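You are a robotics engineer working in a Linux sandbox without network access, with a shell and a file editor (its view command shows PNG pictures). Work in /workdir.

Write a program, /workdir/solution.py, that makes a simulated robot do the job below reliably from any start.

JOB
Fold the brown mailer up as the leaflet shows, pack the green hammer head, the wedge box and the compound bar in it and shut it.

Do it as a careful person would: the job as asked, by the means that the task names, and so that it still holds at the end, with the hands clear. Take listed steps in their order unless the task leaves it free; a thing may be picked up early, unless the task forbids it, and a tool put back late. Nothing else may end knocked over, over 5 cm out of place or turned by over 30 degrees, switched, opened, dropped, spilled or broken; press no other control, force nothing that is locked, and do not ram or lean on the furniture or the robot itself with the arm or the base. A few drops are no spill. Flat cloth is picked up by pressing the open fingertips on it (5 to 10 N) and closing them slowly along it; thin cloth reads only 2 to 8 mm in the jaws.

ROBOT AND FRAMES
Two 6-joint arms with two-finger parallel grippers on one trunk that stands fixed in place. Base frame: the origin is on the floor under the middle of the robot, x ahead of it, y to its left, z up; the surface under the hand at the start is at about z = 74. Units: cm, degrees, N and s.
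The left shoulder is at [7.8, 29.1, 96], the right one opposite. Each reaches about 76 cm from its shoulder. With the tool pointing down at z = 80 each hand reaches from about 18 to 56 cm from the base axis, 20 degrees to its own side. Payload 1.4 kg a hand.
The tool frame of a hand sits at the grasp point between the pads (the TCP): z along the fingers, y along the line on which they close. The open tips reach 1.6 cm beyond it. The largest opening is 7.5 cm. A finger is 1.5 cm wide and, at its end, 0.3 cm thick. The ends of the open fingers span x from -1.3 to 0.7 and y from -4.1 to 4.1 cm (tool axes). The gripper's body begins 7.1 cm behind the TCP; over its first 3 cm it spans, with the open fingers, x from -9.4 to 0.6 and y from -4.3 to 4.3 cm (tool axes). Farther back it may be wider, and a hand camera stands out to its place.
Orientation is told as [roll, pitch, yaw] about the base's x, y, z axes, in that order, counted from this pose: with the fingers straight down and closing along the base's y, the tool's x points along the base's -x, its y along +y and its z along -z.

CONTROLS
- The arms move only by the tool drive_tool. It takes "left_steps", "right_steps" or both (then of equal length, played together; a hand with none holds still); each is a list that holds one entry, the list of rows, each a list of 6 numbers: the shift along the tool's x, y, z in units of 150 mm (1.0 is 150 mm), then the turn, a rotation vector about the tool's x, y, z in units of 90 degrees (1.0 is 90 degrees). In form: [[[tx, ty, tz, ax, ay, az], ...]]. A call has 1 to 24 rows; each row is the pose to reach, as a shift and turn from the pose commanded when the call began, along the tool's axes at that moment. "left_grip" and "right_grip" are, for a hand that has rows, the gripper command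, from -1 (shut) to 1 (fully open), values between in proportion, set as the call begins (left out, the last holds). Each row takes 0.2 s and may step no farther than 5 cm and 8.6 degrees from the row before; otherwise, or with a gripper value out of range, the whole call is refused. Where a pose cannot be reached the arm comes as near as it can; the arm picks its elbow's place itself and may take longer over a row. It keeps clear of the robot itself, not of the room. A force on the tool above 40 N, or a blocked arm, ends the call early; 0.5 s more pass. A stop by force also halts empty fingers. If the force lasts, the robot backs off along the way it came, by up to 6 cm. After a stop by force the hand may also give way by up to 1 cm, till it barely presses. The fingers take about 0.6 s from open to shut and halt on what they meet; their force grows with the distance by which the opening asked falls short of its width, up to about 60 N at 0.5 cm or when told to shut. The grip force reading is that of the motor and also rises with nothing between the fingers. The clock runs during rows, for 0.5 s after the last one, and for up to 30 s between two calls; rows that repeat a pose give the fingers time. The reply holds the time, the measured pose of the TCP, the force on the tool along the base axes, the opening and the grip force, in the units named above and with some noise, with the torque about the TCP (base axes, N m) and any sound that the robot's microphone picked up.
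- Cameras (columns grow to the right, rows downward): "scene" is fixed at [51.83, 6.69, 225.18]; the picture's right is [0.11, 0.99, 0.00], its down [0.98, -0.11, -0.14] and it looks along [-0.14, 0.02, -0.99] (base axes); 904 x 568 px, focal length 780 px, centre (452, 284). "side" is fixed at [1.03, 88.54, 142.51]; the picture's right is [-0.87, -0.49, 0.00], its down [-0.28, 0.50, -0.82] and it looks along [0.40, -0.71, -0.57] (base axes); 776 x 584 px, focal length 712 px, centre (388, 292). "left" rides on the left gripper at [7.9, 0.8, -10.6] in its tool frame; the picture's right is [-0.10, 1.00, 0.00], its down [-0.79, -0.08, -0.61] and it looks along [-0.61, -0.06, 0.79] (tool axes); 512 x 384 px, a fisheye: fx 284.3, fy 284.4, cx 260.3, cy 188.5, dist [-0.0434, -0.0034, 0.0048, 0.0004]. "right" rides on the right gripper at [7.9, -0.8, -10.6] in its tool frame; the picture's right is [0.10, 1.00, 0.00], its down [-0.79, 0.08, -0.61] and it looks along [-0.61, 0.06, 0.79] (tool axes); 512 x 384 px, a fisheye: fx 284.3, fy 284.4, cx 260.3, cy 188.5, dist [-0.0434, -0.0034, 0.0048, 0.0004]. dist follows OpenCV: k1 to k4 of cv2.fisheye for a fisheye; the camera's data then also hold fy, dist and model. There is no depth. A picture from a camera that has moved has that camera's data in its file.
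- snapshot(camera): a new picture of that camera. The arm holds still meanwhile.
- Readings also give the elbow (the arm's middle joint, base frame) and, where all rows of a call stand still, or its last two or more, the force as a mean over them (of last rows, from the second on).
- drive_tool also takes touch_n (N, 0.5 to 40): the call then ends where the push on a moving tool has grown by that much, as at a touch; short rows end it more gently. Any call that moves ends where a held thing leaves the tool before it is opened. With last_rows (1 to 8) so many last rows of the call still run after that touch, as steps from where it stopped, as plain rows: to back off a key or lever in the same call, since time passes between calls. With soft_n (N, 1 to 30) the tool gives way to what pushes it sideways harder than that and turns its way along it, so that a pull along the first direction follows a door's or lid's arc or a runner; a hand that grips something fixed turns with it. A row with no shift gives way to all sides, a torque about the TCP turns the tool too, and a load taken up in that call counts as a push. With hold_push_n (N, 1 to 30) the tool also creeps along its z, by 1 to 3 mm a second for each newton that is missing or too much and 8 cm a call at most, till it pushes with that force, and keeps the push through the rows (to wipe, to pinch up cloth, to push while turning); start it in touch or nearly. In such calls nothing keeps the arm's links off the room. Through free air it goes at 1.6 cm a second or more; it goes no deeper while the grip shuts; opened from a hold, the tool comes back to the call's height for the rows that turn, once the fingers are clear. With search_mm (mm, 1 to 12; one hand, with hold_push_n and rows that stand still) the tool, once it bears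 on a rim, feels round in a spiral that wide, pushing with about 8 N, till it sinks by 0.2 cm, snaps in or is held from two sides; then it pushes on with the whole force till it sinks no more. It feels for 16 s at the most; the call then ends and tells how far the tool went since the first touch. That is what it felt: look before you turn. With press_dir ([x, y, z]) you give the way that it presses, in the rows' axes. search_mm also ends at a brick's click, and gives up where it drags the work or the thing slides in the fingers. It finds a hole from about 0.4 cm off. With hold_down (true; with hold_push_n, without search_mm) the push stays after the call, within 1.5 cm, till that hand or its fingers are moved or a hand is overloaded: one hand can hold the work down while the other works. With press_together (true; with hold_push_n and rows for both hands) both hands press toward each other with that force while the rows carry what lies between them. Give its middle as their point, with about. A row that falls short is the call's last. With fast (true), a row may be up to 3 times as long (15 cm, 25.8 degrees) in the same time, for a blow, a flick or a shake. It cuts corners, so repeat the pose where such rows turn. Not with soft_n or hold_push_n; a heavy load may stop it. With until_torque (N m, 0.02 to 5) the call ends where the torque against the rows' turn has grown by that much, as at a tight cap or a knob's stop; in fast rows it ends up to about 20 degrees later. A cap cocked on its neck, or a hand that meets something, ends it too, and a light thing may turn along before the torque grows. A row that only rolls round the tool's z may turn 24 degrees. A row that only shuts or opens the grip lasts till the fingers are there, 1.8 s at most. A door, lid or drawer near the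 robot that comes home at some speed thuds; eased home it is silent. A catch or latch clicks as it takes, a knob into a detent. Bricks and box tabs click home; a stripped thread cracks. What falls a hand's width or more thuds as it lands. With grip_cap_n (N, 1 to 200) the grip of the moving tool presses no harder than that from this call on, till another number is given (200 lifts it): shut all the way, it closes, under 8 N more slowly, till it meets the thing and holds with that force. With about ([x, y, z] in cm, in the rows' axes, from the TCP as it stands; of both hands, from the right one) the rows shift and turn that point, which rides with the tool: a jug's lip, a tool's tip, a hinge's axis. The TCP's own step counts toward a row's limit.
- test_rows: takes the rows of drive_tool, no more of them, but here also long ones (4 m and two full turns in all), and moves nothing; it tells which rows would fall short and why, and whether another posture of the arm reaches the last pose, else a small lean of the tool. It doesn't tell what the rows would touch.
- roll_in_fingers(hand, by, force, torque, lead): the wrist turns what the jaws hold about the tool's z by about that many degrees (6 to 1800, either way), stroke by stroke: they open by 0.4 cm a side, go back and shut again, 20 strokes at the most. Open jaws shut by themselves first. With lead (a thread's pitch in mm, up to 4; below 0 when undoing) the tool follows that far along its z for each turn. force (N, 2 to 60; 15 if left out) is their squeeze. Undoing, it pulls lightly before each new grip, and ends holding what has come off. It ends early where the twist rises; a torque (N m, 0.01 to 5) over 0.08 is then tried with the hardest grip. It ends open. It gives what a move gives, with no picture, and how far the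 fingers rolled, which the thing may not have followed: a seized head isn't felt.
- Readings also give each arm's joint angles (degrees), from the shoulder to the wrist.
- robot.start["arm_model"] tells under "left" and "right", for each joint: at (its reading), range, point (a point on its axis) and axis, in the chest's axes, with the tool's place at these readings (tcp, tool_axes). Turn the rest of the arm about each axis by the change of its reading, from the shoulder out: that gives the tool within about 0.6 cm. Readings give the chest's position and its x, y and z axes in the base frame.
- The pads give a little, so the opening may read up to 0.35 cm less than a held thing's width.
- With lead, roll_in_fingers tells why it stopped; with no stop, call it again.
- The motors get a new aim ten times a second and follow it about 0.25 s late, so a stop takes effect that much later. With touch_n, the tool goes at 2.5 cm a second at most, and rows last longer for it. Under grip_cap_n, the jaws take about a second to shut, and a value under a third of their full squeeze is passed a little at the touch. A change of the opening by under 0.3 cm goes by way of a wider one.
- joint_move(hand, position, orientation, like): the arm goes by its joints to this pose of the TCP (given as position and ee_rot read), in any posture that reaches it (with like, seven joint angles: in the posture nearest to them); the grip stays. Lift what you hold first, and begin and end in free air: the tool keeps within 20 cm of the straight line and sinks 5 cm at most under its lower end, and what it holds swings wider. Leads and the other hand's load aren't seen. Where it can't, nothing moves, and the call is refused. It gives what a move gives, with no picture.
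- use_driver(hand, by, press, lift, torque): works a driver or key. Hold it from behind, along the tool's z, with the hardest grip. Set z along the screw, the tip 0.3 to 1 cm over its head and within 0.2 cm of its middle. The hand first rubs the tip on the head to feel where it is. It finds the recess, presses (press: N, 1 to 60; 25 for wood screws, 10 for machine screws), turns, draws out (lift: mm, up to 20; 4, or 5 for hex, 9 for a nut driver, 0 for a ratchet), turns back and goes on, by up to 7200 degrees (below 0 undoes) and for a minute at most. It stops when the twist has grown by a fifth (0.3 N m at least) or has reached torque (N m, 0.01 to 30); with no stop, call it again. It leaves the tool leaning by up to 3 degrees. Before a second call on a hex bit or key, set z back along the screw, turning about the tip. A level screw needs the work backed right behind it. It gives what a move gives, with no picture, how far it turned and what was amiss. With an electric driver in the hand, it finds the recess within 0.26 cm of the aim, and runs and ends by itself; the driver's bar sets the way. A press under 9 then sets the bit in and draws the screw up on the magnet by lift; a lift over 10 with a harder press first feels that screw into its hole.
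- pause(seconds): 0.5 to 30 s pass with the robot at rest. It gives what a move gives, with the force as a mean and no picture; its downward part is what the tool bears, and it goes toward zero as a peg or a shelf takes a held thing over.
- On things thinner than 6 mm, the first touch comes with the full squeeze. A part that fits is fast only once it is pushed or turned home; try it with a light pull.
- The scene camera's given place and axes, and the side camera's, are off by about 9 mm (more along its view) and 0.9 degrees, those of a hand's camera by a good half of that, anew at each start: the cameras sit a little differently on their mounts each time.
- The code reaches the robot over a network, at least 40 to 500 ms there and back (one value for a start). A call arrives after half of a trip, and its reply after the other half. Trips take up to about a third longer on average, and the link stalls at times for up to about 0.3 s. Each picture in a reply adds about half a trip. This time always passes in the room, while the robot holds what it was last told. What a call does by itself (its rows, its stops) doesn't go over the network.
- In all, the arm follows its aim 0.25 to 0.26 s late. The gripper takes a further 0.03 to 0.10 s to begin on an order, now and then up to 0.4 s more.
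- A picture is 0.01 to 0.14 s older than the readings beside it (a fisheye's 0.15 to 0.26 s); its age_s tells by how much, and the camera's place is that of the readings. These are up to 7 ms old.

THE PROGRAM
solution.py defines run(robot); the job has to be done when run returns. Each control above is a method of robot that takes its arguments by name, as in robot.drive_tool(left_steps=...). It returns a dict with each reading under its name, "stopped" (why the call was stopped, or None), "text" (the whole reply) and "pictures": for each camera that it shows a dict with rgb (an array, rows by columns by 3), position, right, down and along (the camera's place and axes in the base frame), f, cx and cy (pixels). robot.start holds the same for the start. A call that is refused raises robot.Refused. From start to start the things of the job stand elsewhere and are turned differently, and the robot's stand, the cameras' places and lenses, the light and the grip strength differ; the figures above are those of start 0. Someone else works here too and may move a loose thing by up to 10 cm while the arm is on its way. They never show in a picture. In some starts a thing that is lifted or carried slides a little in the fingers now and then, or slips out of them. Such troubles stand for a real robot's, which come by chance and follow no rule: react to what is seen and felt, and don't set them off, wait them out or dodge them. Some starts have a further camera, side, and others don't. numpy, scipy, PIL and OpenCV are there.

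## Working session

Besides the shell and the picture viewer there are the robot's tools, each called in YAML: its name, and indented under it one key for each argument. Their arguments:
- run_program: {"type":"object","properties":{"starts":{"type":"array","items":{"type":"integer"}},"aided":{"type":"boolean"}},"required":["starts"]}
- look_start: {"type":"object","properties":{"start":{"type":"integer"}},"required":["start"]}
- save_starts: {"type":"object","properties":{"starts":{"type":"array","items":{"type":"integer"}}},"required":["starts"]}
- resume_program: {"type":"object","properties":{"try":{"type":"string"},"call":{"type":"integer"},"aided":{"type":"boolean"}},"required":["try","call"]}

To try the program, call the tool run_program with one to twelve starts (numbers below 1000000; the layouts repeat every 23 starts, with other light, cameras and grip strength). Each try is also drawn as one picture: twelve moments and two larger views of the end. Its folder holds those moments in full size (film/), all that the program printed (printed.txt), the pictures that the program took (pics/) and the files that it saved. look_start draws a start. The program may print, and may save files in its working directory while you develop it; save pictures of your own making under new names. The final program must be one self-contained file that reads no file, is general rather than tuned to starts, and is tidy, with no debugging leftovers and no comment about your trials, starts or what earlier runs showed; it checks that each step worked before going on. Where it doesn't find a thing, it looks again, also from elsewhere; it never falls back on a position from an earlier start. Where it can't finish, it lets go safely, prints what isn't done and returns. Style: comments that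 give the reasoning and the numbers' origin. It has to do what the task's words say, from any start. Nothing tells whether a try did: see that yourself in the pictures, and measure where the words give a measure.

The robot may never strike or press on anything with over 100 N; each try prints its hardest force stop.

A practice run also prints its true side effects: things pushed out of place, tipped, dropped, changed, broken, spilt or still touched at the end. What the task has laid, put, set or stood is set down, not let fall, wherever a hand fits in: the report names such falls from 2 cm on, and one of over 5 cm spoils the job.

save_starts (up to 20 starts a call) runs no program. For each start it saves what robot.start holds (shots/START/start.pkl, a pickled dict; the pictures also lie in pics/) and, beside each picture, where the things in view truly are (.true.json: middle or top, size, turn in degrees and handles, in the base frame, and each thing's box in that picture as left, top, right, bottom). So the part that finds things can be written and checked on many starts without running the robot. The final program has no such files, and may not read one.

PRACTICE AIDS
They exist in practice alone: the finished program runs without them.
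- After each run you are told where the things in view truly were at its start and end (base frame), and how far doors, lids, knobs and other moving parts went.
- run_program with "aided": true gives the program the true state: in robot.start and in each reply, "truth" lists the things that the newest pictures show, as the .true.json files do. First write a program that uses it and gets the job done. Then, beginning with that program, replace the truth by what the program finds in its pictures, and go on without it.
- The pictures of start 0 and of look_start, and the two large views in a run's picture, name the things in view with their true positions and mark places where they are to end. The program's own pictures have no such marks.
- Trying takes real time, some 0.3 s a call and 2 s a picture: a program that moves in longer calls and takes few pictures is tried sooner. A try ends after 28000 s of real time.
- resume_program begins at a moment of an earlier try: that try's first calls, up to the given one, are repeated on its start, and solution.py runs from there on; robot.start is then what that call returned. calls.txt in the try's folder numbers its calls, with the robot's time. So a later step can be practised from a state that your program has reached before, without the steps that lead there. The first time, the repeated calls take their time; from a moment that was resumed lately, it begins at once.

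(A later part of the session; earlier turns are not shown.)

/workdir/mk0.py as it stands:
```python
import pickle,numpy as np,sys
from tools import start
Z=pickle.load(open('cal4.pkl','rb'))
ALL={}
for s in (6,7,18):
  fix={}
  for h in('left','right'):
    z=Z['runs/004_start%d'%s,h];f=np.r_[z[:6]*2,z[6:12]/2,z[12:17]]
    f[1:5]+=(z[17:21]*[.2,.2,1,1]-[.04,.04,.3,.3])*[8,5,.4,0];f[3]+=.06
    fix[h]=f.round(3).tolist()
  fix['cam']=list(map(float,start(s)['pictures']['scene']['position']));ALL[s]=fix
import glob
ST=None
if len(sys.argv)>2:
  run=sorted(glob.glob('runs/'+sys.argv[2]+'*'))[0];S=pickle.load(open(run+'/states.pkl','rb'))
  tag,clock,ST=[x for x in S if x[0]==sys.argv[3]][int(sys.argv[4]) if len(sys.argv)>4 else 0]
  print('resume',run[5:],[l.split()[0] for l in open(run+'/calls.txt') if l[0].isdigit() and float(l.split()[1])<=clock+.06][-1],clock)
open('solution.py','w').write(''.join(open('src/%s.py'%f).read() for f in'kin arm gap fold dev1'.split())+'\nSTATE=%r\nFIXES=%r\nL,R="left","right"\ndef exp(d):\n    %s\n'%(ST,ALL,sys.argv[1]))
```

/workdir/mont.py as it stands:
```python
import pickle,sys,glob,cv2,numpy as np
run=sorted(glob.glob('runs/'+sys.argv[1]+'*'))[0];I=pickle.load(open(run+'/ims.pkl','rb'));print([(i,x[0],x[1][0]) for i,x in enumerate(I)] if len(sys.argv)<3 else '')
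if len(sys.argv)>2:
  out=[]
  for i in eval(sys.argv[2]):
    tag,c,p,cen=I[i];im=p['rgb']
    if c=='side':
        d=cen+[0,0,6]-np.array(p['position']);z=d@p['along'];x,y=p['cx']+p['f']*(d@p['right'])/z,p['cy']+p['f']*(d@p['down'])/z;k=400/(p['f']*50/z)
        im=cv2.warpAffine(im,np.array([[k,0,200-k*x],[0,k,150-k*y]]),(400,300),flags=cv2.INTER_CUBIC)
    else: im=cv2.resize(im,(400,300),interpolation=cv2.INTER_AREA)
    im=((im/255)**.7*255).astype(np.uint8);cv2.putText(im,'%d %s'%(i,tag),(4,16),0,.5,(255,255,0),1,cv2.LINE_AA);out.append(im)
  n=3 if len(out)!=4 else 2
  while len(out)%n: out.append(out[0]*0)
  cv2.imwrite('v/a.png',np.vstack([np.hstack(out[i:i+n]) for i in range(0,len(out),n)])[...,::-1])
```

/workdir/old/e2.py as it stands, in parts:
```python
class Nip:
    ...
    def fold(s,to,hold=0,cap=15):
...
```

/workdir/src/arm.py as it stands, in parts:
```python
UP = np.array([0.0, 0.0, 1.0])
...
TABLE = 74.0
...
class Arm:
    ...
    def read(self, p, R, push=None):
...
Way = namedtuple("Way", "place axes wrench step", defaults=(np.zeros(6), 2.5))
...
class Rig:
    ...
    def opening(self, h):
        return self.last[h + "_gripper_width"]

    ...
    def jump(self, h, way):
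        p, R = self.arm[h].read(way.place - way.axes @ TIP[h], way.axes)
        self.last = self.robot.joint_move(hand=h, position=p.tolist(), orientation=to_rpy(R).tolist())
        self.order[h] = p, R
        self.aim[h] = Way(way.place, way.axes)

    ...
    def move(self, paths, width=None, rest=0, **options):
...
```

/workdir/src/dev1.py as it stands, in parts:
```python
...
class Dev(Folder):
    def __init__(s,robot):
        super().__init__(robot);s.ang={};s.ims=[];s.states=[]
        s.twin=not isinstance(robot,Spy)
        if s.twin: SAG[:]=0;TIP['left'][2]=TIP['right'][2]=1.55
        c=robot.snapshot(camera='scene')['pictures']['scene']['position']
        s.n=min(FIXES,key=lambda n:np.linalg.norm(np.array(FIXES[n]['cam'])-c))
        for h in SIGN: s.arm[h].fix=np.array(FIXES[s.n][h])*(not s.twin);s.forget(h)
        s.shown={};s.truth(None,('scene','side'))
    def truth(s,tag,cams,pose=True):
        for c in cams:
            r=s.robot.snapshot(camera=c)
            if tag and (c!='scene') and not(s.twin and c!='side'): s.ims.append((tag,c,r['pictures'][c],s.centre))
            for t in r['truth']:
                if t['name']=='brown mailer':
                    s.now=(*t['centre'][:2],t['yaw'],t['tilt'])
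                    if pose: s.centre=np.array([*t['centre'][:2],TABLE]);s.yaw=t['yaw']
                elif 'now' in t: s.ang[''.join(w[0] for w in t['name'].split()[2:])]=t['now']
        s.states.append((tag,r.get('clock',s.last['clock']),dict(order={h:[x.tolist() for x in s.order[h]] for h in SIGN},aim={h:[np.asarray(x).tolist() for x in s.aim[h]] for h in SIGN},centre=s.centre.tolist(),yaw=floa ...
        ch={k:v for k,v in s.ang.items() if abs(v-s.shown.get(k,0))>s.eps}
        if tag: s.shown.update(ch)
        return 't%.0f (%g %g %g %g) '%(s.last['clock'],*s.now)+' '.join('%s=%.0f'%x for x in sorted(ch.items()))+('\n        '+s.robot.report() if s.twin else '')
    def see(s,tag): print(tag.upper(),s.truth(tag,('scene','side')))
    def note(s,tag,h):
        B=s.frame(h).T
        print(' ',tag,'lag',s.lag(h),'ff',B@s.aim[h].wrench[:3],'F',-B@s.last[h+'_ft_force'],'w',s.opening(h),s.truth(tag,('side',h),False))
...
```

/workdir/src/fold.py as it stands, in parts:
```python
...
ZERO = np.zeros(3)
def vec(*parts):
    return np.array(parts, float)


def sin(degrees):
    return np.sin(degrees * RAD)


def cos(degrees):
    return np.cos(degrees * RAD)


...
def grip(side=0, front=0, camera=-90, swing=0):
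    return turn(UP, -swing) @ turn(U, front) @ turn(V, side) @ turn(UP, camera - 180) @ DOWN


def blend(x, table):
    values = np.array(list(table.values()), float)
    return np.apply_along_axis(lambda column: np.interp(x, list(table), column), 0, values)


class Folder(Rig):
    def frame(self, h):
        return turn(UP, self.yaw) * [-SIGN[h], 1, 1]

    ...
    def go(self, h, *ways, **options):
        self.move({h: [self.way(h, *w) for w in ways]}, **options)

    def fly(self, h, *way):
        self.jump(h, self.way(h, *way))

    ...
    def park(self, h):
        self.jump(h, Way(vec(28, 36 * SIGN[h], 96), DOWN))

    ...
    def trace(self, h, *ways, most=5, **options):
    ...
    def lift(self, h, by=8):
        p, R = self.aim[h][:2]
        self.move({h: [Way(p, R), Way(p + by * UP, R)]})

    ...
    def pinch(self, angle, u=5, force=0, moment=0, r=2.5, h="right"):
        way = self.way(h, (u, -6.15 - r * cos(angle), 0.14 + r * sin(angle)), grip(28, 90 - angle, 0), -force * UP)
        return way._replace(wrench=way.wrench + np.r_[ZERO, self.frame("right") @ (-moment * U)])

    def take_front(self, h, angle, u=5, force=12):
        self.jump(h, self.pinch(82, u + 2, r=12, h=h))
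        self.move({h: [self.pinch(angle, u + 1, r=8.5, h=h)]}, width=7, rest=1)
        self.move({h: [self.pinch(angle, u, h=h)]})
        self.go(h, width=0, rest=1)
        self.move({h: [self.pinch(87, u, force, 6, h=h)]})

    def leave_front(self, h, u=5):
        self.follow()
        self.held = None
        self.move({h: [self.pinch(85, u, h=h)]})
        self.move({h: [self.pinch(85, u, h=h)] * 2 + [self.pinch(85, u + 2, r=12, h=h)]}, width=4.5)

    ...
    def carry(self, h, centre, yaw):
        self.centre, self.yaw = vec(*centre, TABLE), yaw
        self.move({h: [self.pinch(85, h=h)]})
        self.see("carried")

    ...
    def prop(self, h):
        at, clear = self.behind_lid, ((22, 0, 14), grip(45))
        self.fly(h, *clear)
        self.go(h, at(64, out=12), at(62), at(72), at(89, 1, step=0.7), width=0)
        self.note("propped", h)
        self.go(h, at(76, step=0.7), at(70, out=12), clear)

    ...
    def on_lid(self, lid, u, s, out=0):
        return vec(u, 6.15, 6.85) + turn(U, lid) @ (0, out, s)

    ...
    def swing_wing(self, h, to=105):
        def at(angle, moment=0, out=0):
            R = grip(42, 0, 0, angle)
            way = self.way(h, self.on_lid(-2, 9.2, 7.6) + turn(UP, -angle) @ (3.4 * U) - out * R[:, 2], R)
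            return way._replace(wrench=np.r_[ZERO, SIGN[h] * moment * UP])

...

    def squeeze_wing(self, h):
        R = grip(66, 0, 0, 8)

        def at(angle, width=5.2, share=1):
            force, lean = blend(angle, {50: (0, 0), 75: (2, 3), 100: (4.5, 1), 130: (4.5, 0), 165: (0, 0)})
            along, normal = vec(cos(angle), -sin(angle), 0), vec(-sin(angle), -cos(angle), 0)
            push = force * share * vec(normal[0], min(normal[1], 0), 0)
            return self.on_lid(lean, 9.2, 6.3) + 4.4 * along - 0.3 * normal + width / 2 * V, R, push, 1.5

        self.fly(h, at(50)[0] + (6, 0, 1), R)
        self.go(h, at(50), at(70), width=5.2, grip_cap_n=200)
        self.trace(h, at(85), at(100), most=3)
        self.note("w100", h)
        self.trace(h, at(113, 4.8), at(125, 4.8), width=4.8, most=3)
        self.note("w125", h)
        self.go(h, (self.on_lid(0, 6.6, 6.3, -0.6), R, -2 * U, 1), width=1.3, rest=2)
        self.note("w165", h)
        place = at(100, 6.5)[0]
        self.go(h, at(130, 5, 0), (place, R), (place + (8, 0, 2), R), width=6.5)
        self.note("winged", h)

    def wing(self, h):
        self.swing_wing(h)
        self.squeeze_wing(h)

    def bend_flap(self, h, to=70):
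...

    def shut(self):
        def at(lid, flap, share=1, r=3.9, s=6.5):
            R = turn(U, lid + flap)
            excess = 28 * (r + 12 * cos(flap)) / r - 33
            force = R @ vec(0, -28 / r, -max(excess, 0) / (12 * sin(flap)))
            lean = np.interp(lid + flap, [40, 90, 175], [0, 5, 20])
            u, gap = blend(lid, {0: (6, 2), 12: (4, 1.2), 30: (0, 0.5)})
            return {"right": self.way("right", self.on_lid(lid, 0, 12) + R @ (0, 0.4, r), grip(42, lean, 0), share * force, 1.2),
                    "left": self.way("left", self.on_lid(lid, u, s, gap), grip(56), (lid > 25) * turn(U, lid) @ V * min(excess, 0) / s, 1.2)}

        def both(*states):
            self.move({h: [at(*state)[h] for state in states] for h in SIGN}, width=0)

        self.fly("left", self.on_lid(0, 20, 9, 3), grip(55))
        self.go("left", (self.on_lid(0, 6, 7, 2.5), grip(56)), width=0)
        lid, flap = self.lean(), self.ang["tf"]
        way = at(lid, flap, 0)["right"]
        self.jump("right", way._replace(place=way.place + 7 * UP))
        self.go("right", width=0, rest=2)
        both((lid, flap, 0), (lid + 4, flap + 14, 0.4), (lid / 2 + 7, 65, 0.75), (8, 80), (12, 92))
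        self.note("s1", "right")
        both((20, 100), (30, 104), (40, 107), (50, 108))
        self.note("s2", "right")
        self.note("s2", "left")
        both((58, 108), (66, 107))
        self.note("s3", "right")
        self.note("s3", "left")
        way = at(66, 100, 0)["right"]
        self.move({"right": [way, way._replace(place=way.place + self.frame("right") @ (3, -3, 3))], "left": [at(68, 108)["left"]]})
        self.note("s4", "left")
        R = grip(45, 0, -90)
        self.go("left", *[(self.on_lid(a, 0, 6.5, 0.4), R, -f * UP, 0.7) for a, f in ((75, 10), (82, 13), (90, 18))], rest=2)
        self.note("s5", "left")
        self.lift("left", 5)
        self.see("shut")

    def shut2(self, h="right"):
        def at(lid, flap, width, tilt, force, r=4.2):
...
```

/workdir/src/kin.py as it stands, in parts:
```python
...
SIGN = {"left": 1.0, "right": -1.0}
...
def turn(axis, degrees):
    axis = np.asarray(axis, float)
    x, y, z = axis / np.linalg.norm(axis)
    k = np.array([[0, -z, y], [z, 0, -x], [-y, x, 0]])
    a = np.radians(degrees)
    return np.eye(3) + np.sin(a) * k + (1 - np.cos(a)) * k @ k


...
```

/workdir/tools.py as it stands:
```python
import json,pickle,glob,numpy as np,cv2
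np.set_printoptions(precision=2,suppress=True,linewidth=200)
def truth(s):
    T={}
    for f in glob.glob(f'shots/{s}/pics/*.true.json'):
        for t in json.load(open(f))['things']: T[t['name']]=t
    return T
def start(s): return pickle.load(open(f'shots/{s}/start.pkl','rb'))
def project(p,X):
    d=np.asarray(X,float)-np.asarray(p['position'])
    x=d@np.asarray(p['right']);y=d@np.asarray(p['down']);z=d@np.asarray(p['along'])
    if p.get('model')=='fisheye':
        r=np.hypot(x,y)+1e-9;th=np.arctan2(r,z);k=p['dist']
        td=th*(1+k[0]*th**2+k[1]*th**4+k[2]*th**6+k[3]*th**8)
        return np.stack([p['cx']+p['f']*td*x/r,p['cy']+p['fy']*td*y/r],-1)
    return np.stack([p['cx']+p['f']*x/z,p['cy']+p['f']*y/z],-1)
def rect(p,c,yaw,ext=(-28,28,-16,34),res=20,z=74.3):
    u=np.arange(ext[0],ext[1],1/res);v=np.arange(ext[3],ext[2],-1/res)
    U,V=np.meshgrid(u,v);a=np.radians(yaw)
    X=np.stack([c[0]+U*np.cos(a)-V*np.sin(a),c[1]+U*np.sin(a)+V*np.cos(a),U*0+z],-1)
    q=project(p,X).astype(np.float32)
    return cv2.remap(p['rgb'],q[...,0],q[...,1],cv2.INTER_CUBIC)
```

```bash
cd /workdir; python3 - <<'E'
s=open('src/fold.py').read()
a=s.index("    def shut(")
s=s[:a]+'''    def shut(self):
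        def at(lid, flap, share=1, r=4.2, s=6.5):
            R, moment = turn(U, lid + flap), 28 * share
            excess = moment * (r + 12 * cos(flap)) / r - 33
            force = R @ vec(0, -moment / r, -max(excess, 0) / (12 * sin(flap)))
            lean = np.interp(lid + flap, [40, 90, 175], [0, 5, 20])
            u, gap = blend(lid, {0: (6, 2), 12: (4, 1.2), 30: (0, 0.5)})
            return {"right": self.way("right", self.on_lid(lid, 0, 12) + R @ (0, 0.4, r), grip(48, lean, 0), force, 1.2),
                    "left": self.way("left", self.on_lid(lid, u, s, gap), grip(56), (lid > 25) * turn(U, lid) @ V * min(excess, 0) / s, 1.2)}

        def both(*states):
            self.move({h: [at(*state)[h] for state in states] for h in SIGN}, width=0)

        self.fly("left", self.on_lid(0, 20, 9, 3), grip(55))
        self.go("left", (self.on_lid(0, 6, 7, 2.5), grip(56)), width=0)
        lid, flap = self.lean(), self.ang["tf"]
        way = at(lid, flap, 0)["right"]
        self.jump("right", way._replace(place=way.place + 4 * UP))
        self.go("right", width=0, rest=2)
        for state in ((lid, flap, 0), (3, flap + 14, 0.4), (9, 60, 0.75), (12, 72), (14, 85), (17, 95)):
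            both(state)
            self.note("s1", "right")
        both((22, 100), (30, 104), (40, 107), (50, 108))
        self.note("s2", "right")
        self.note("s2", "left")
        both((58, 108), (66, 107))
        self.note("s3", "right")
        self.note("s3", "left")
        way = at(66, 100, 0)["right"]
        self.move({"right": [way, way._replace(place=way.place + self.frame("right") @ (3, -3, 3))], "left": [at(68, 108)["left"]]})
        self.note("s4", "left")
        R = grip(45, 0, -90)
        self.go("left", *[(self.on_lid(a, 0, 6.5, 0.4), R, -f * UP, 0.7) for a, f in ((75, 10), (82, 13), (90, 18))], rest=2)
        self.note("s5", "left")
        self.lift("left", 5)
        self.see("shut")
'''
open('src/fold.py','w').write(s)
E
python3 mk0.py "d.jump(L,d.aim[L]);d.jump(R,d.aim[R]);d.see('');d.shown.update(d.ang);d.shut()"; python3 dry.py load=ready view=-5,-60,10  | cut -c1-200
```

```text
 t238 (40.8 -0.1 -90 0) bw=86 fw=85 lbe=89 lfe=89 liw=87 llw=95 low=89 lwt=89 rbe=89 rfe=89 riw=96 rlw=98 row=89 rwt=80 tf=34
         | 
  s1 lag [0.1 0.  0. ] ff [0. 0. 0.] F [ 0.9 -2.9 -1.2] w -0.09 t245 (40.8 -0.1 -90 0) 
         | 
  s1 lag [-0.   0.6  0.1] ff [ 0.  -1.7 -2.1] F [-0.  -3.1 -3.4] w -0.09 t246 (40.8 -0.1 -90 0) bw=91 l=6 tf=40
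        R f0:tf=2/2 bw:lwt=1/1 | 
  s1 lag [-0.   0.2 -0. ] ff [ 0.  -0.2 -5.3] F [ 0.  -2.2 -6.4] w -0.09 t247 (40.8 -0.1 -90 0) l=11 tf=54
        R f0:tf=5/5 bw:lwt=1/1 | 
  s1 lag [-0.   0.  -0.2] ff [ 0.   1.  -6.8] F [-0.3 -0.8 -8.3] w -0.09 t248 (40.8 -0.1 -90 0) l=14 tf=65
        R f0:tf=7/7 bw:lwt=1/1 | 
  s1 lag [-0.1  0.3 -0.4] ff [ 0.   1.2 -6.6] F [-1.3  0.6 -8.9] w -0.09 t249 (40.8 -0.1 -90 0) l=17 tf=75
        R f0:tf=9/9 bw:lwt=1/1 | 
  s1 lag [-0.1 -0.8 -1. ] ff [ 0.   2.5 -6.2] F [-1.3  0.5 -9. ] w -0.09 t250 (40.8 -0.1 -90 0) l=14 tf=89
        R f0:tf=9/9 bw:lwt=1/1 | 
  s2 lag [-0.1 -0.1 -0.2] ff [ 0.   6.2 -2.5] F [-1.   5.3 -3.9] w -0.09 t252 (41.2 -0.2 -90 0) l=54 tf=108
        L f0:lid=8/4 R f0:tf=9/7 bw:lwt=1/1 | hand=1.1
  s2 lag [-0.7 -0.5  0.7] ff [ 0.  -2.9 -3.5] F [-1.7 -6.1 -2.3] w -0.09 t252 (41.2 -0.2 -90 0) 
         | 
  s3 lag [-0.1 -0.8 -0.4] ff [ 0.   6.6 -0.8] F [-0.9  4.7 -2. ] w -0.09 t253 (42.1 -0.1 -89 0) l=69 tf=101
        L f0:lid=6/4 R f0:tf=7/6 bw:lwt=1/1 fw:tf=2/0 | hand=0.5
  s3 lag [-0.6 -1.2  0.5] ff [ 0.  -1.8 -4. ] F [-0.9 -6.  -2.7] w -0.09 t253 (42.1 -0.1 -89 0) 
         | 
  s4 lag [-0.3 -0.3  0.2] ff [ 0.  -1.7 -4.2] F [-0.9 -3.7 -3.9] w -0.09 t255 (41 -0.4 -90 0) 
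        L f0:lid=6/5 R f0:tf=6/0 bw:lwt=1/1 fw:tf=3/3 lfe:lwt=2/2 | hand=1.2
  s5 lag [-0.4 -0.4  0.3] ff [  0.   0. -18.] F [ -0.5  -1.1 -17.8] w -0.1 t257 (40.9 -0.3 -89 0) l=91 tf=88
        L f0:lid=17/17 bw:lwt=2/1 floor:tf=7/7 fw:tf=4/3 lfe:lwt=3/2 | 
SHUT t259 (41 -0.3 -89 0) 
        L f0:lid=17/0 bw:lwt=1/1 floor:tf=7/0 fw:tf=4/2 lfe:lwt=2/2 | 
real 6 s
```

View /workdir/v/a.png

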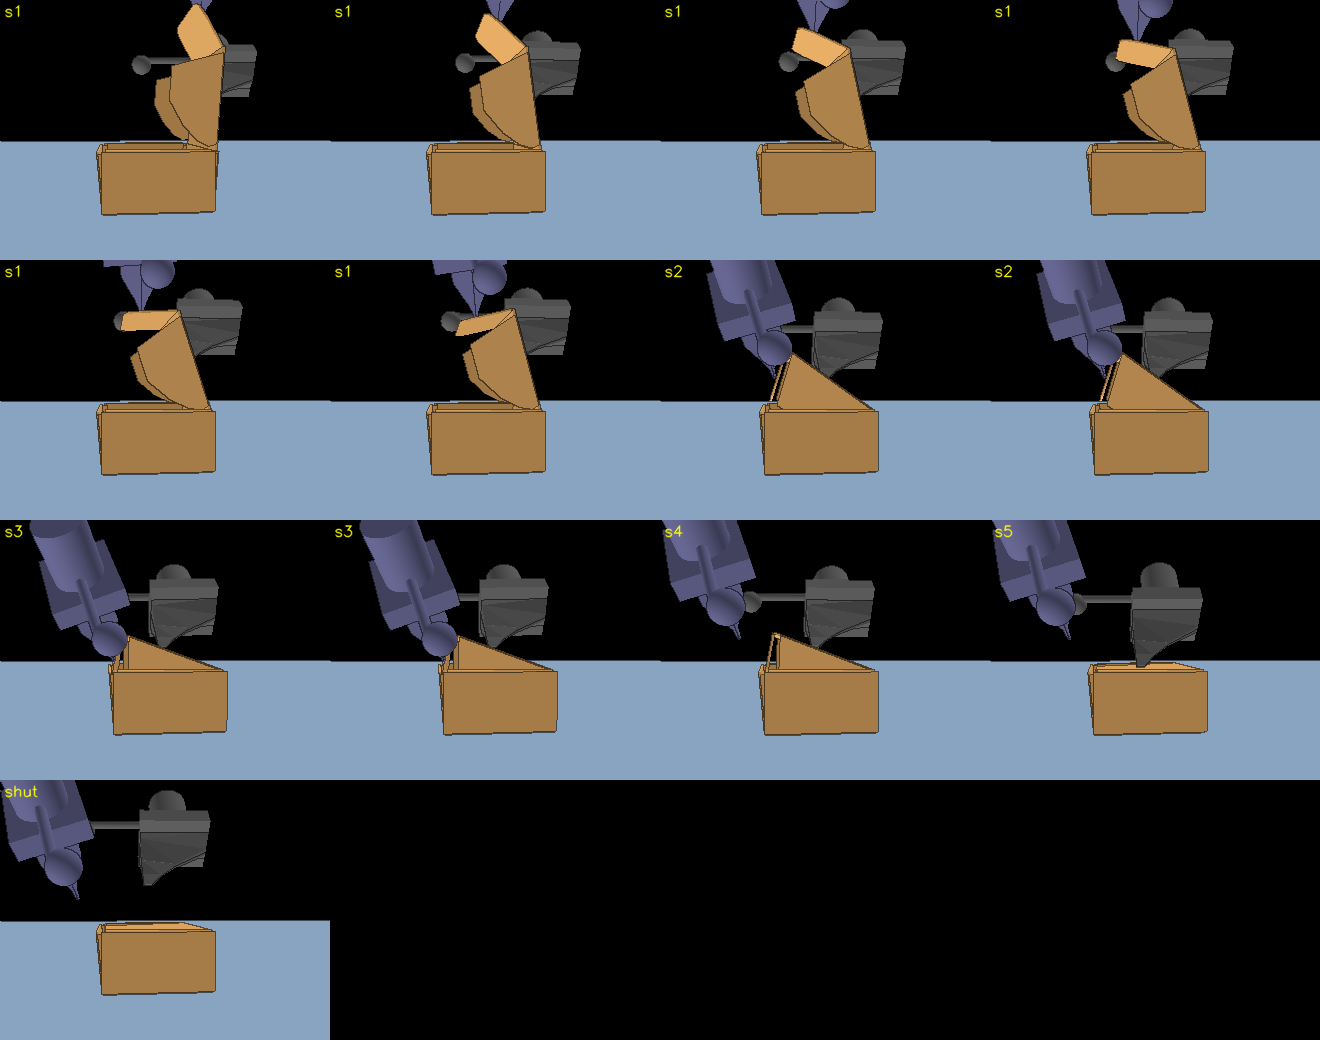

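```bash
cd /workdir; python3 - <<'E'
s=open('src/fold.py').read()
s+='''
    def pack(self, h, name, u):
        centre, along, width = self.items[name]
        if along @ (centre - self.arm[h].foot) > 0:
            along = -along
        R = turn(UP, np.degrees(np.arctan2(along[1], along[0])) + 90) @ grip(0, 25)
        p = vec(*centre[:2], TABLE + 0.35)
        self.jump(h, Way(p + 8 * UP, R))
        self.move({h: [Way(p + 3 * UP, R), Way(p, R, step=0.7)]}, width=7.5)
        self.go(h, width=0, grip_cap_n=40, rest=4)
        self.note("got", h)
        self.move({h: [Way(p + 12 * UP, R)]})
        self.note("lifted", h)
        R = grip(0, 25)
        self.go(h, ((u, 0, 11), R))
        self.go(h, ((u, 0.3, 3), R), ((u, 0.3, 0.55), R, ZERO, 0.6))
        self.note("set", h)
        self.go(h, width=self.opening(h) + 1.1, rest=2)
        self.go(h, ((u, 0, 10), R))
        self.see("packed")
        print(self.items[name][0] - self.centre)

    def finish(self):
        self.take_front("right", 86)
        self.carry("right", (39, 0), -90)
        self.move({"right": [self.pinch(87, 5, 14)]})
        self.see("held")
        self.wing("left")
        self.park("left")
        self.leave_front("right")
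        self.park("right")
        self.see("one wing")
        self.take_front("left", 86)
        self.move({"left": [self.pinch(87, 5, 14, h="left")]})
        self.wing("right")
        self.bend_flap("right")
        self.leave_front("left")
        self.park("left")
        self.see("ready")
        self.shut()
'''
open('src/fold.py','w').write(s)
s=open('src/dev1.py').read()
s=s.replace("s.states=[]","s.states=[];s.items={}")
s=s.replace("                elif 'now' in t:","""                elif 'mailer' not in t['name']: s.items[t['name'].split()[0]]=(np.array(t['centre']),turn(UP,t['yaw']+90*('hammer' in t['name']))@U,0)
                elif 'now' in t:""")
open('src/dev1.py','w').write(s)
E
python3 mk0.py "d.park(R);d.leave_front(L);d.park(L);d.see('first');d.take_front(R,85);d.see('held');d.attach(R);d.raise_side(L);d.lock_side(L);d.park(L);d.leave_front(R);d.park(R);d.see('sides')
    d.pack(L,'green',4.7);d.park(L);d.pack(R,'wedge',.2);d.pack(R,'compound',5.1);d.finish();d.park(R);d.park(L);d.robot.pause(seconds=10);d.see('end')" 039 "side wall"; cat tools.py | head -30
```

```text
resume 039_start18 279 333.0
import json,pickle,glob,numpy as np,cv2
np.set_printoptions(precision=2,suppress=True,linewidth=200)
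def truth(s):
    T={}
    for f in glob.glob(f'shots/{s}/pics/*.true.json'):
        for t in json.load(open(f))['things']: T[t['name']]=t
    return T
def start(s): return pickle.load(open(f'shots/{s}/start.pkl','rb'))
def project(p,X):
    d=np.asarray(X,float)-np.asarray(p['position'])
    x=d@np.asarray(p['right']);y=d@np.asarray(p['down']);z=d@np.asarray(p['along'])
    if p.get('model')=='fisheye':
        r=np.hypot(x,y)+1e-9;th=np.arctan2(r,z);k=p['dist']
        td=th*(1+k[0]*th**2+k[1]*th**4+k[2]*th**6+k[3]*th**8)
        return np.stack([p['cx']+p['f']*td*x/r,p['cy']+p['fy']*td*y/r],-1)
    return np.stack([p['cx']+p['f']*x/z,p['cy']+p['f']*y/z],-1)
def rect(p,c,yaw,ext=(-28,28,-16,34),res=20,z=74.3):
    u=np.arange(ext[0],ext[1],1/res);v=np.arange(ext[3],ext[2],-1/res)
    U,V=np.meshgrid(u,v);a=np.radians(yaw)
    X=np.stack([c[0]+U*np.cos(a)-V*np.sin(a),c[1]+U*np.sin(a)+V*np.cos(a),U*0+z],-1)
    q=project(p,X).astype(np.float32)
    return cv2.remap(p['rgb'],q[...,0],q[...,1],cv2.INTER_CUBIC)
```

resume_program:
  try: "039_start18"
  call: 279
  aided: true

```text
start 18: the program ran to its end; ended at 445 s after 95 calls; force stops 0; side effects: none; picture: runs/040_start18/film.png
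truly, at the start (base frame, cm): brown mailer middle [37.3, -3.6, 74.1], turned -98.0 degrees; green hammer head middle [37.7, 41.1, 75.1], turned 177.0 degrees; brown mailer inside top [37.7, -3.7, 74.3], turned -98.0 degrees; wedge box middle [49.4, -35.2, 74.9], turned -61.0 degrees; compound bar middle [31.2, -35.1, 74.9], turned -4.0 degrees; brown mailer left front ear middle [29.7, 10.3, 74.1], turned to -0.0 degrees (shut 90.0, open 0.0); brown mailer left outer wall middle [39.1, 10.0, 74.1], turned to 0.0 degrees (shut 90.0, open 0.0); brown mailer left wall top middle [39.6, 13.6, 74.1], turned to 0.0 degrees (shut 90.0, open 0.0); brown mailer front wall middle [27.9, -2.3, 74.1], turned to 0.0 degrees (shut 90.0, open 0.0); brown mailer left inner wall middle [40.1, 17.2, 74.1], turned to 0.0 degrees (shut 90.0, open 0.0); brown mailer left back ear middle [48.3, 7.8, 74.1], turned to 0.0 degrees (shut 90.0, open 0.0); brown mailer back wall middle [46.7, -4.9, 74.1], turned to -0.0 degrees (shut 90.0, open 0.0); brown mailer right front ear middle [26.3, -15.0, 74.1], turned to -0.0 degrees (shut 90.0, open 0.0); brown mailer right outer wall middle [35.4, -17.2, 74.1], turned to 0.0 degrees (shut 90.0, open 0.0); brown mailer left lid wing middle [57.6, 5.4, 74.1], turned to 0.0 degrees (shut 90.0, open 0.0); brown mailer lid middle [56.0, -6.2, 74.1], turned to -0.0 degrees (shut 90.0, open 0.0)
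truly, at the end (base frame, cm): brown mailer middle [40.1, 0.8, 74.1], turned -86.0 degrees; green hammer head middle [39.6, 5.4, 75.4], turned 93.0 degrees; brown mailer inside top [40.5, 0.8, 74.3], turned -86.0 degrees; wedge box middle [39.3, -0.2, 75.2], turned -1.0 degrees; compound bar middle [31.2, -35.1, 74.9], turned -4.0 degrees; brown mailer right front ear middle [37.2, -9.5, 77.5], turned to 89.5 degrees (shut 90.0, open 0.0); brown mailer right outer wall middle [40.8, -9.5, 77.5], turned to 89.6 degrees (shut 90.0, open 0.0); brown mailer right wall top middle [40.8, -9.2, 80.9], turned to 80.9 degrees (shut 90.0, open 0.0); brown mailer right inner wall middle [40.8, -8.8, 77.7], turned to 98.4 degrees (shut 90.0, open 0.0); brown mailer right back ear middle [44.5, -8.9, 77.6], turned to 89.5 degrees (shut 90.0, open 0.0); brown mailer right lid wing middle [48.2, -10.4, 86.9], turned to -0.8 degrees (shut 90.0, open 0.0); brown mailer left lid wing middle [46.4, 13.0, 86.9], turned to 1.3 degrees (shut 90.0, open 0.0); brown mailer left wall top middle [39.3, 10.8, 80.9], turned to 82.0 degrees (shut 90.0, open 0.0); brown mailer left front ear middle [35.8, 10.5, 77.5], turned to 89.5 degrees (shut 90.0, open 0.0); brown mailer left outer wall middle [39.3, 11.1, 77.5], turned to 89.6 degrees (shut 90.0, open 0.0); brown mailer left inner wall middle [39.4, 10.4, 77.6], turned to 97.4 degrees (shut 90.0, open 0.0)
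truly, parts that move: brown mailer left front ear turns from 90 (shut) to 0 (open) degrees: -0 at the start, -0 to 90 on the way, 89.5 at the end; brown mailer left outer wall turns from 90 (shut) to 0 (open) degrees: 0 at the start, 0 to 90.4 on the way, 89.6 at the end; brown mailer left wall top turns from 90 (shut) to 0 (open) degrees: 0 at the start, 0 to 94.6 on the way, 82 at the end; brown mailer front wall turns from 90 (shut) to 0 (open) degrees: 0 at the start, 0 to 89.6 on the way, 87.1 at the end; brown mailer left inner wall turns from 90 (shut) to 0 (open) degrees: 0 at the start, 0 to 109.9 on the way, 97.4 at the end; brown mailer left back ear turns from 90 (shut) to 0 (open) degrees: 0 at the start, 0 to 90 on the way, 89.5 at the end; brown mailer back wall turns from 90 (shut) to 0 (open) degrees: -0 at the start, -0 to 86 on the way, 85.1 at the end; brown mailer right front ear turns from 90 (shut) to 0 (open) degrees: -0 at the start, -0 to 89.6 on the way, 89.5 at the end
FIRST t341 (39.7 0.6 -91 0) bw=84 fw=89 lbe=78 lfe=84 rbe=90 rfe=90 riw=99 row=90 rwt=81
HELD t349 (39.9 0.6 -91 0) fw=86
  under lag [-0.   0.2  0.2] ff [0. 0. 0.] F [ 0.1  0.9 -1.6] w 0.0 t355 (39.1 -0.2 -91 3) 
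  up lag [ 0.3  0.3 -0. ] ff [-2.5 -0.   0. ] F [-1.2 -1.6  3.3] w 6.87 t362 (39.5 0 -91 0) lbe=89 lfe=89 liw=6 low=86 lwt=7
  half lag [-0.3  0.3  0.3] ff [-0.1  0.5 -3.3] F [-1.3  2.1 -2.6] w 6.88 t367 (39.5 0.1 -91 0) liw=14 low=90 lwt=40
  level lag [-0.5  0.4  0.7] ff [-0.6 -0.  -5.1] F [-1.1  0.6 -2.3] w 6.88 t370 (39.5 0.1 -91 0) lwt=88
  down lag [0.  0.8 0.6] ff [ 0.6 -0.6 -3. ] F [-1.   1.8 -0.8] w 4.15 t376 (39.5 0.1 -91 0) liw=58 lwt=94
  shut lag [-0.1  0.6 -0.1] ff [0. 0. 0.] F [-0.1  1.3 -3.5] w 0.83 t378 (39.6 0.1 -91 0) liw=110 lwt=70
   >> heard: click, click
  pressed lag [-0.2  0.8  0.8] ff [  0.   0. -20.] F [  0.5  -0.5 -17.9] w 0.92 t382 (39.6 0.1 -91 0) liw=98 lwt=82
SIDE WALL t388 (39.5 0.2 -91 0) 
SIDES t395 (39.4 0.2 -91 0) 
  got lag [-0.1 -0.1 -0.1] ff [0. 0. 0.] F [ 0.6  1.3 -0.2] w 2.18 t403 (39.4 0.2 -91 0) 
  lifted lag [0.1 0.5 0.8] ff [0. 0. 0.] F [-0.4  0.1  3.6] w 2.18 t406 (39.4 0.2 -91 0) 
  set lag [-0.1  0.3 -0.1] ff [0. 0. 0.] F [-0.6  0.6 -0.7] w 2.18 t413 (39.4 0.2 -91 0) 
PACKED t417 (39.4 0.2 -91 0) 
[-0.1  4.7  1.4]
  got lag [-0.1 -0.1 -0.2] ff [0. 0. 0.] F [-0.1 -1.7 -1.2] w 3.98 t426 (39.4 0.2 -91 0) 
  lifted lag [0.  0.3 0.5] ff [0. 0. 0.] F [-1.4  5.4  1.8] w 3.98 t428 (39.4 0.2 -91 0) 
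  set lag [-0.1  0.2 -0.1] ff [0. 0. 0.] F [-0.6 -0.  -2.1] w 3.98 t436 (40.1 0.8 -86 0) 
PACKED t440 (40.1 0.8 -86 0) 
[-0.8 -1.   1.2]
   >> right hand out of reach, approached as far as the arm can: row 2 (row 2: the arm would meet the robot's body; short by 0.3 cm and 0.0 degrees)
FAIL Stopped('out of reach') [('pack', 697), ('move', 214)]
FAIL t444 (40.1 0.8 -86 0)
```

```bash
cd /workdir; python3 mk0.py "d.park(R);d.finish();d.park(R);d.park(L);d.robot.pause(seconds=10);d.see('end')" 040 packed 1
```

```text
resume 040_start18 368 440.0
```

resume_program:
  try: "040_start18"
  call: 368
  aided: true

```text
start 18: the program ran to its end; ended at 603 s after 140 calls; force stops 0; side effects: none; picture: runs/041_start18/film.png
truly, at the start (base frame, cm): brown mailer middle [37.3, -3.6, 74.1], turned -98.0 degrees; green hammer head middle [37.7, 41.1, 75.1], turned 177.0 degrees; brown mailer inside top [37.7, -3.7, 74.3], turned -98.0 degrees; wedge box middle [49.4, -35.2, 74.9], turned -61.0 degrees; compound bar middle [31.2, -35.1, 74.9], turned -4.0 degrees; brown mailer left front ear middle [29.7, 10.3, 74.1], turned to -0.0 degrees (shut 90.0, open 0.0); brown mailer left outer wall middle [39.1, 10.0, 74.1], turned to 0.0 degrees (shut 90.0, open 0.0); brown mailer left wall top middle [39.6, 13.6, 74.1], turned to 0.0 degrees (shut 90.0, open 0.0); brown mailer front wall middle [27.9, -2.3, 74.1], turned to 0.0 degrees (shut 90.0, open 0.0); brown mailer left inner wall middle [40.1, 17.2, 74.1], turned to 0.0 degrees (shut 90.0, open 0.0); brown mailer left back ear middle [48.3, 7.8, 74.1], turned to 0.0 degrees (shut 90.0, open 0.0); brown mailer back wall middle [46.7, -4.9, 74.1], turned to -0.0 degrees (shut 90.0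, open 0.0); brown mailer right front ear middle [26.3, -15.0, 74.1], turned to -0.0 degrees (shut 90.0, open 0.0); brown mailer right outer wall middle [35.4, -17.2, 74.1], turned to 0.0 degrees (shut 90.0, open 0.0); brown mailer left lid wing middle [57.6, 5.4, 74.1], turned to 0.0 degrees (shut 90.0, open 0.0); brown mailer lid middle [56.0, -6.2, 74.1], turned to -0.0 degrees (shut 90.0, open 0.0)
truly, at the end (base frame, cm): brown mailer middle [32.7, -3.9, 74.1], turned -89.0 degrees; green hammer head middle [33.1, 0.4, 75.4], turned 91.0 degrees; brown mailer inside top [33.1, -3.9, 74.3], turned -89.0 degrees; wedge box middle [32.0, -4.9, 75.2], turned -4.0 degrees; compound bar middle [31.2, -35.1, 74.9], turned -4.0 degrees; brown mailer right lid wing middle [36.0, -14.5, 86.5], turned to 54.3 degrees (shut 90.0, open 0.0); brown mailer right wall top middle [32.9, -13.9, 80.8], turned to 94.0 degrees (shut 90.0, open 0.0); brown mailer right front ear middle [29.2, -14.0, 77.6], turned to 89.5 degrees (shut 90.0, open 0.0); brown mailer right outer wall middle [32.9, -14.3, 77.5], turned to 89.6 degrees (shut 90.0, open 0.0); brown mailer right inner wall middle [32.8, -13.5, 77.5], turned to 85.4 degrees (shut 90.0, open 0.0); brown mailer right back ear middle [36.2, -13.9, 77.3], turned to 89.6 degrees (shut 90.0, open 0.0); brown mailer left lid wing middle [35.6, 6.7, 86.5], turned to 56.9 degrees (shut 90.0, open 0.0); brown mailer tuck flap middle [34.8, -3.9, 94.8], turned to 37.2 degrees (shut 90.0, open 0.0); brown mailer left wall top middle [32.5, 6.1, 80.8], turned to 94.9 degrees (shut 90.0, open 0.0); brown mailer lid middle [37.8, -3.8, 86.8], turned to 7.3 degrees (shut 90.0, open 0.0); brown mailer left outer wall middle [32.5, 6.4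, 77.5], turned to 89.6 degrees (shut 90.0, open 0.0)
truly, parts that move: brown mailer left front ear turns from 90 (shut) to 0 (open) degrees: -0 at the start, -0 to 90 on the way, 89.5 at the end; brown mailer left outer wall turns from 90 (shut) to 0 (open) degrees: 0 at the start, 0 to 90.4 on the way, 89.6 at the end; brown mailer left wall top turns from 90 (shut) to 0 (open) degrees: 0 at the start, 0 to 95.3 on the way, 94.9 at the end; brown mailer front wall turns from 90 (shut) to 0 (open) degrees: 0 at the start, 0 to 89.4 on the way, 85.5 at the end; brown mailer left inner wall turns from 90 (shut) to 0 (open) degrees: 0 at the start, 0 to 109.9 on the way, 85.5 at the end; brown mailer left back ear turns from 90 (shut) to 0 (open) degrees: 0 at the start, 0 to 90 on the way, 89.6 at the end; brown mailer back wall turns from 90 (shut) to 0 (open) degrees: -0 at the start, -0 to 91.2 on the way, 91.1 at the end; brown mailer right front ear turns from 90 (shut) to 0 (open) degrees: -0 at the start, -0 to 89.5 on the way, 89.5 at the end
3] F [-6.6  1.6 -1.5] w 4.82 t481 (39.9 -0.5 -94 0) llw=105
  w165 lag [-1.  -1.1 -0.1] ff [-2.  0.  0.] F [-4.9  1.3 -1. ] w 1.32 t483 (40 -0.6 -94 0) l=-2 llw=112
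  winged lag [-0.   0.1 -0.1] ff [0. 0. 0.] F [ 0.1 -0.1 -0.5] w 6.46 t486 (40 -0.6 -94 0) llw=63
ONE WING t493 (39.7 -0.4 -92 0) 
  swung lag [ 0.1 -0.4 -0.4] ff [0. 0. 0.] F [-1.2  0.1  0.1] w 0.2 t511 (39.7 -0.4 -92 0) l=6 rlw=104
  let lag [ 0.3 -0.   0.1] ff [0. 0. 0.] F [ 0.7 -1.5 -0.1] w 5.03 t516 (39.7 -0.4 -92 0) rlw=54
  w100 lag [-0.2 -0.  -0.1] ff [-3.8  0.2 -0. ] F [-4.1  0.6 -0.3] w 5.25 t523 (39.9 -0.3 -91 0) rlw=82
  w125 lag [-0.5 -0.4 -0. ] ff [-5.3  0.4 -0.8] F [-6.4  0.1 -1.7] w 4.84 t526 (40.4 0.2 -88 0) l=0 rlw=104
  w165 lag [-1.1 -1.  -0. ] ff [-2.  0.  0.] F [-5.7  0.1 -0.8] w 1.28 t528 (40.4 0.2 -88 0) l=2 rlw=107
  winged lag [ 0.   0.1 -0. ] ff [0. 0. 0.] F [ 1.7  4.3 -0.9] w 6.49 t531 (40.4 0.2 -88 0) rlw=60
  flap lag [-0.4 -0.3 -0.1] ff [0.  3.2 0. ] F [-7.6  2.3 -2.4] w 0.22 t540 (40.2 0.1 -90 0) fw=86 tf=73
  flapped lag [ 0.  -0.1  0.1] ff [0. 0. 0.] F [ 1.1 -0.5  0.3] w 4.96 t545 (40.2 0.1 -90 0) tf=37
READY t552 (40.1 0 -90 0) 
  s1 lag [ 0.  -0.1  0.2] ff [0. 0. 0.] F [ 0.7 -2.1 -0.5] w 0.0 t561 (40.1 0 -90 0) 
  s1 lag [-0.1  0.4  0.6] ff [ 0.  -1.6 -2.2] F [ 1.6 -3.5 -2.6] w 0.0 t563 (40.1 0 -90 0) bw=89 l=12 tf=42
  s1 lag [-0.4 -0.8  0.7] ff [ 0.  -0.2 -5.3] F [ 0.2 -3.6 -4.6] w 0.0 t565 (40.1 0 -90 0) bw=91 l=13 tf=49
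  s1 lag [-0.3 -1.9 -0. ] ff [ 0.   1.  -6.8] F [-1.3 -0.7 -4.5] w 0.0 t567 (40.1 0 -90 0) tf=53
  s1 lag [-0.2 -2.6 -1.1] ff [ 0.   1.2 -6.6] F [-0.  -2.9 -6.3] w 0.0 t569 (40.1 0 -90 0) rwt=83
  s1 lag [ 0.  -3.4 -2. ] ff [ 0.   2.5 -6.2] F [-0.3 -3.1 -6.9] w 0.0 t571 (40.1 0 -90 0) tf=52
  s2 lag [ 1.8 -6.  -7.5] ff [ 0.   6.2 -2.5] F [ -2.    0.3 -10.8] w 0.0 t574 (39.4 -0.2 -91 0) l=19 liw=90 llw=60 lwt=90 rlw=58 rwt=90 tf=54
  s2 lag [-0.5 -2.5 -0.6] ff [ 0.  -2.9 -3.5] F [-2.4 -7.  -4.2] w 0.0 t574 (39.4 -0.2 -91 0) 
  s3 lag [  2.4  -7.3 -10.1] ff [ 0.   6.6 -0.8] F [ -4.5   3.3 -13.4] w 0.0 t578 (38.5 -0.1 -91 0) lwt=91 tf=68
  s3 lag [-0.2 -3.  -1.1] ff [ 0.  -1.8 -4. ] F [ 0.  -7.3 -5.7] w 0.0 t578 (38.5 -0.1 -91 0) 
  s4 lag [-0.4  0.7  1. ] ff [ 0.  -1.7 -4.2] F [ 0.4 -0.5 -1. ] w 0.0 t582 (32.8 -2.5 -88 0) l=22 liw=85 llw=58 lwt=95 riw=85 rwt=95 tf=57
  s5 lag [-2.5  0.2  4. ] ff [  0.   0. -18.] F [ -1.4  -3.6 -11.2] w 0.0 t585 (32.7 -2.5 -88 0) rlw=56
SHUT t588 (32.7 -2.5 -88 0) 
END t592 (32.7 -3.9 -89 0) l=7 rlw=54 tf=37
```

```bash
cd /workdir; head -8 runs/041_start18/printed.txt; python3 mont.py 041 | cut -c1-900; python3 mont.py 041 "[7,9,11,20,22,24,6,8,10]"
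```

```text
CARRIED t454 (39.3 0.1 -90 0) bw=85 fw=85 lfe=90 liw=97 low=90 lwt=82 rbe=90 rfe=90 riw=98 row=90 rwt=81
HELD t456 (39.3 0.1 -90 0) 
  swung lag [-0.1 -0.4 -0.2] ff [0. 0. 0.] F [-1.6  0.7 -0.6] w 0.21 t466 (39.3 0.1 -90 0) l=5 lbe=90 llw=104
  let lag [ 0.  -0.1 -0.2] ff [0. 0. 0.] F [ 1.7 -1.3  1. ] w 4.98 t471 (39.3 0.1 -90 0) llw=54
  w100 lag [-0.2 -0.1 -0.1] ff [-2.7 -0.6  0.6] F [-5.  -1.1 -0.2] w 5.19 t477 (39.4 0.1 -90 0) l=1 llw=99
  w125 lag [-0.8 -0.6 -0. ] ff [-4.7 -0.4 -0.3] F [-6.6  1.6 -1.5] w 4.82 t481 (39.9 -0.5 -94 0) llw=105
  w165 lag [-1.  -1.1 -0.1] ff [-2.  0.  0.] F [-4.9  1.3 -1. ] w 1.32 t483 (40 -0.6 -94 0) l=-2 llw=112
  winged lag [-0.   0.1 -0.1] ff [0. 0. 0.] F [ 0.1 -0.1 -0.5] w 6.46 t486 (40 -0.6 -94 0) llw=63
[(0, 'carried', 's'), (1, 'held', 's'), (2, 'swung', 's'), (3, 'swung', 'l'), (4, 'let', 's'), (5, 'let', 'l'), (6, 'w100', 's'), (7, 'w100', 'l'), (8, 'w125', 's'), (9, 'w125', 'l'), (10, 'w165', 's'), (11, 'w165', 'l'), (12, 'winged', 's'), (13, 'winged', 'l'), (14, 'one wing', 's'), (15, 'swung', 's'), (16, 'swung', 'r'), (17, 'let', 's'), (18, 'let', 'r'), (19, 'w100', 's'), (20, 'w100', 'r'), (21, 'w125', 's'), (22, 'w125', 'r'), (23, 'w165', 's'), (24, 'w165', 'r'), (25, 'winged', 's'), (26, 'winged', 'r'), (27, 'flap', 's'), (28, 'flap', 'r'), (29, 'flapped', 's'), (30, 'flapped', 'r'), (31, 'ready', 's'), (32, 's1', 's'), (33, 's1', 'r'), (34, 's1', 's'), (35, 's1', 'r'), (36, 's1', 's'), (37, 's1', 'r'), (38, 's1', 's'), (39, 's1', 'r'), (40, 's1', 's'), (41, 's1', 'r'), (42, 's1', 's'), (43, 's1', 'r'), (44, 's2', 's'), (45, 's2', 'r'), (46, 's2', 's'), (47, 's2', 'l'), (48, 's
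```

View /workdir/v/a.png

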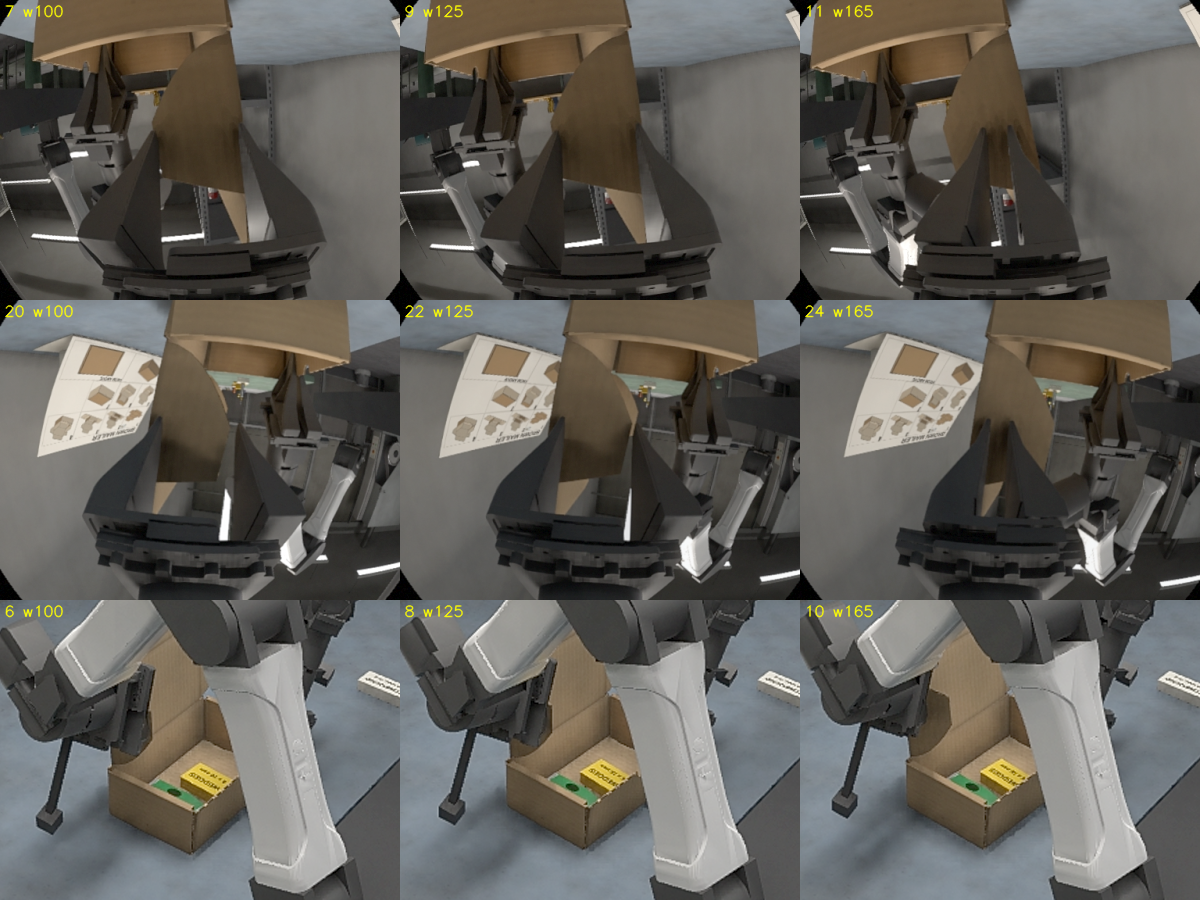

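```bash
cd /workdir; python3 - <<'E'
s=open('src/fold.py').read()
a=s.index("    def squeeze_wing");b=s.index("    def wing(")
s=s[:a]+'''    def squeeze_wing(self, h):
        R = grip(66, 0, 0, 8)
        rest = self.ang["l"] + 2 * (self.ang["bw"] - 90)

        def at(angle, width=6.8, share=1):
            force, lean = blend(angle, {50: (0, 0), 75: (2, 1), 100: (4.5, -1), 130: (4.5, -3)})
            along, normal = vec(cos(angle), -sin(angle), 0), vec(-sin(angle), -cos(angle), 0)
            push = force * share * vec(normal[0], min(normal[1], 0), 0)
            return self.on_lid(rest + lean, 9.2, 6.8) + 4.4 * along - 0.3 * normal + width / 2 * turn(UP, -8) @ V, R, push, 1.5

        self.fly(h, at(50)[0] + (6, 0, 1), R)
        self.go(h, at(50), at(70), width=6.8, grip_cap_n=200)
        self.trace(h, at(85), at(100), most=3)
        self.note("w100", h)
        self.trace(h, at(113, 6), at(125, 6), width=6, most=3)
        self.trace(h, at(130, 4), width=4, most=3)
        self.note("w125", h)
        self.go(h, (self.on_lid(rest - 2, 6.4, 6.8, -0.6), R, -2 * U, 1), width=1.3, rest=2)
        self.note("w165", h)
        place = at(100, 6.5)[0]
        self.go(h, at(130, 5, 0), (place, R), (place + (8, 0, 2), R), width=6.5)
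        self.note("winged", h)

'''+s[b:]
s=s.replace('''        self.swing_wing(h)
''','''        self.swing_wing(h)
        self.see("swung")
''').replace('''        self.see("held")
        self.wing("left")''','''        self.see("held")
        self.prop("left")
        self.wing("left")''').replace("self.on_lid(-2, 9.2, 7.6)","self.on_lid(0, 9.2, 7.6)")
s=s.replace("at(89, 1, step=0.7)","at(90, 1, step=0.7)")
s=s.replace('''        self.see("ready")
''','''        self.see("ready")
        assert min(self.ang["llw"], self.ang["rlw"]) > 85
''')
open('src/fold.py','w').write(s)
E
python3 mk0.py "d.park(R);d.finish();d.park(R);d.park(L);d.robot.pause(seconds=10);d.see('end')" 040 packed 1
```

```text
resume 040_start18 368 440.0
```

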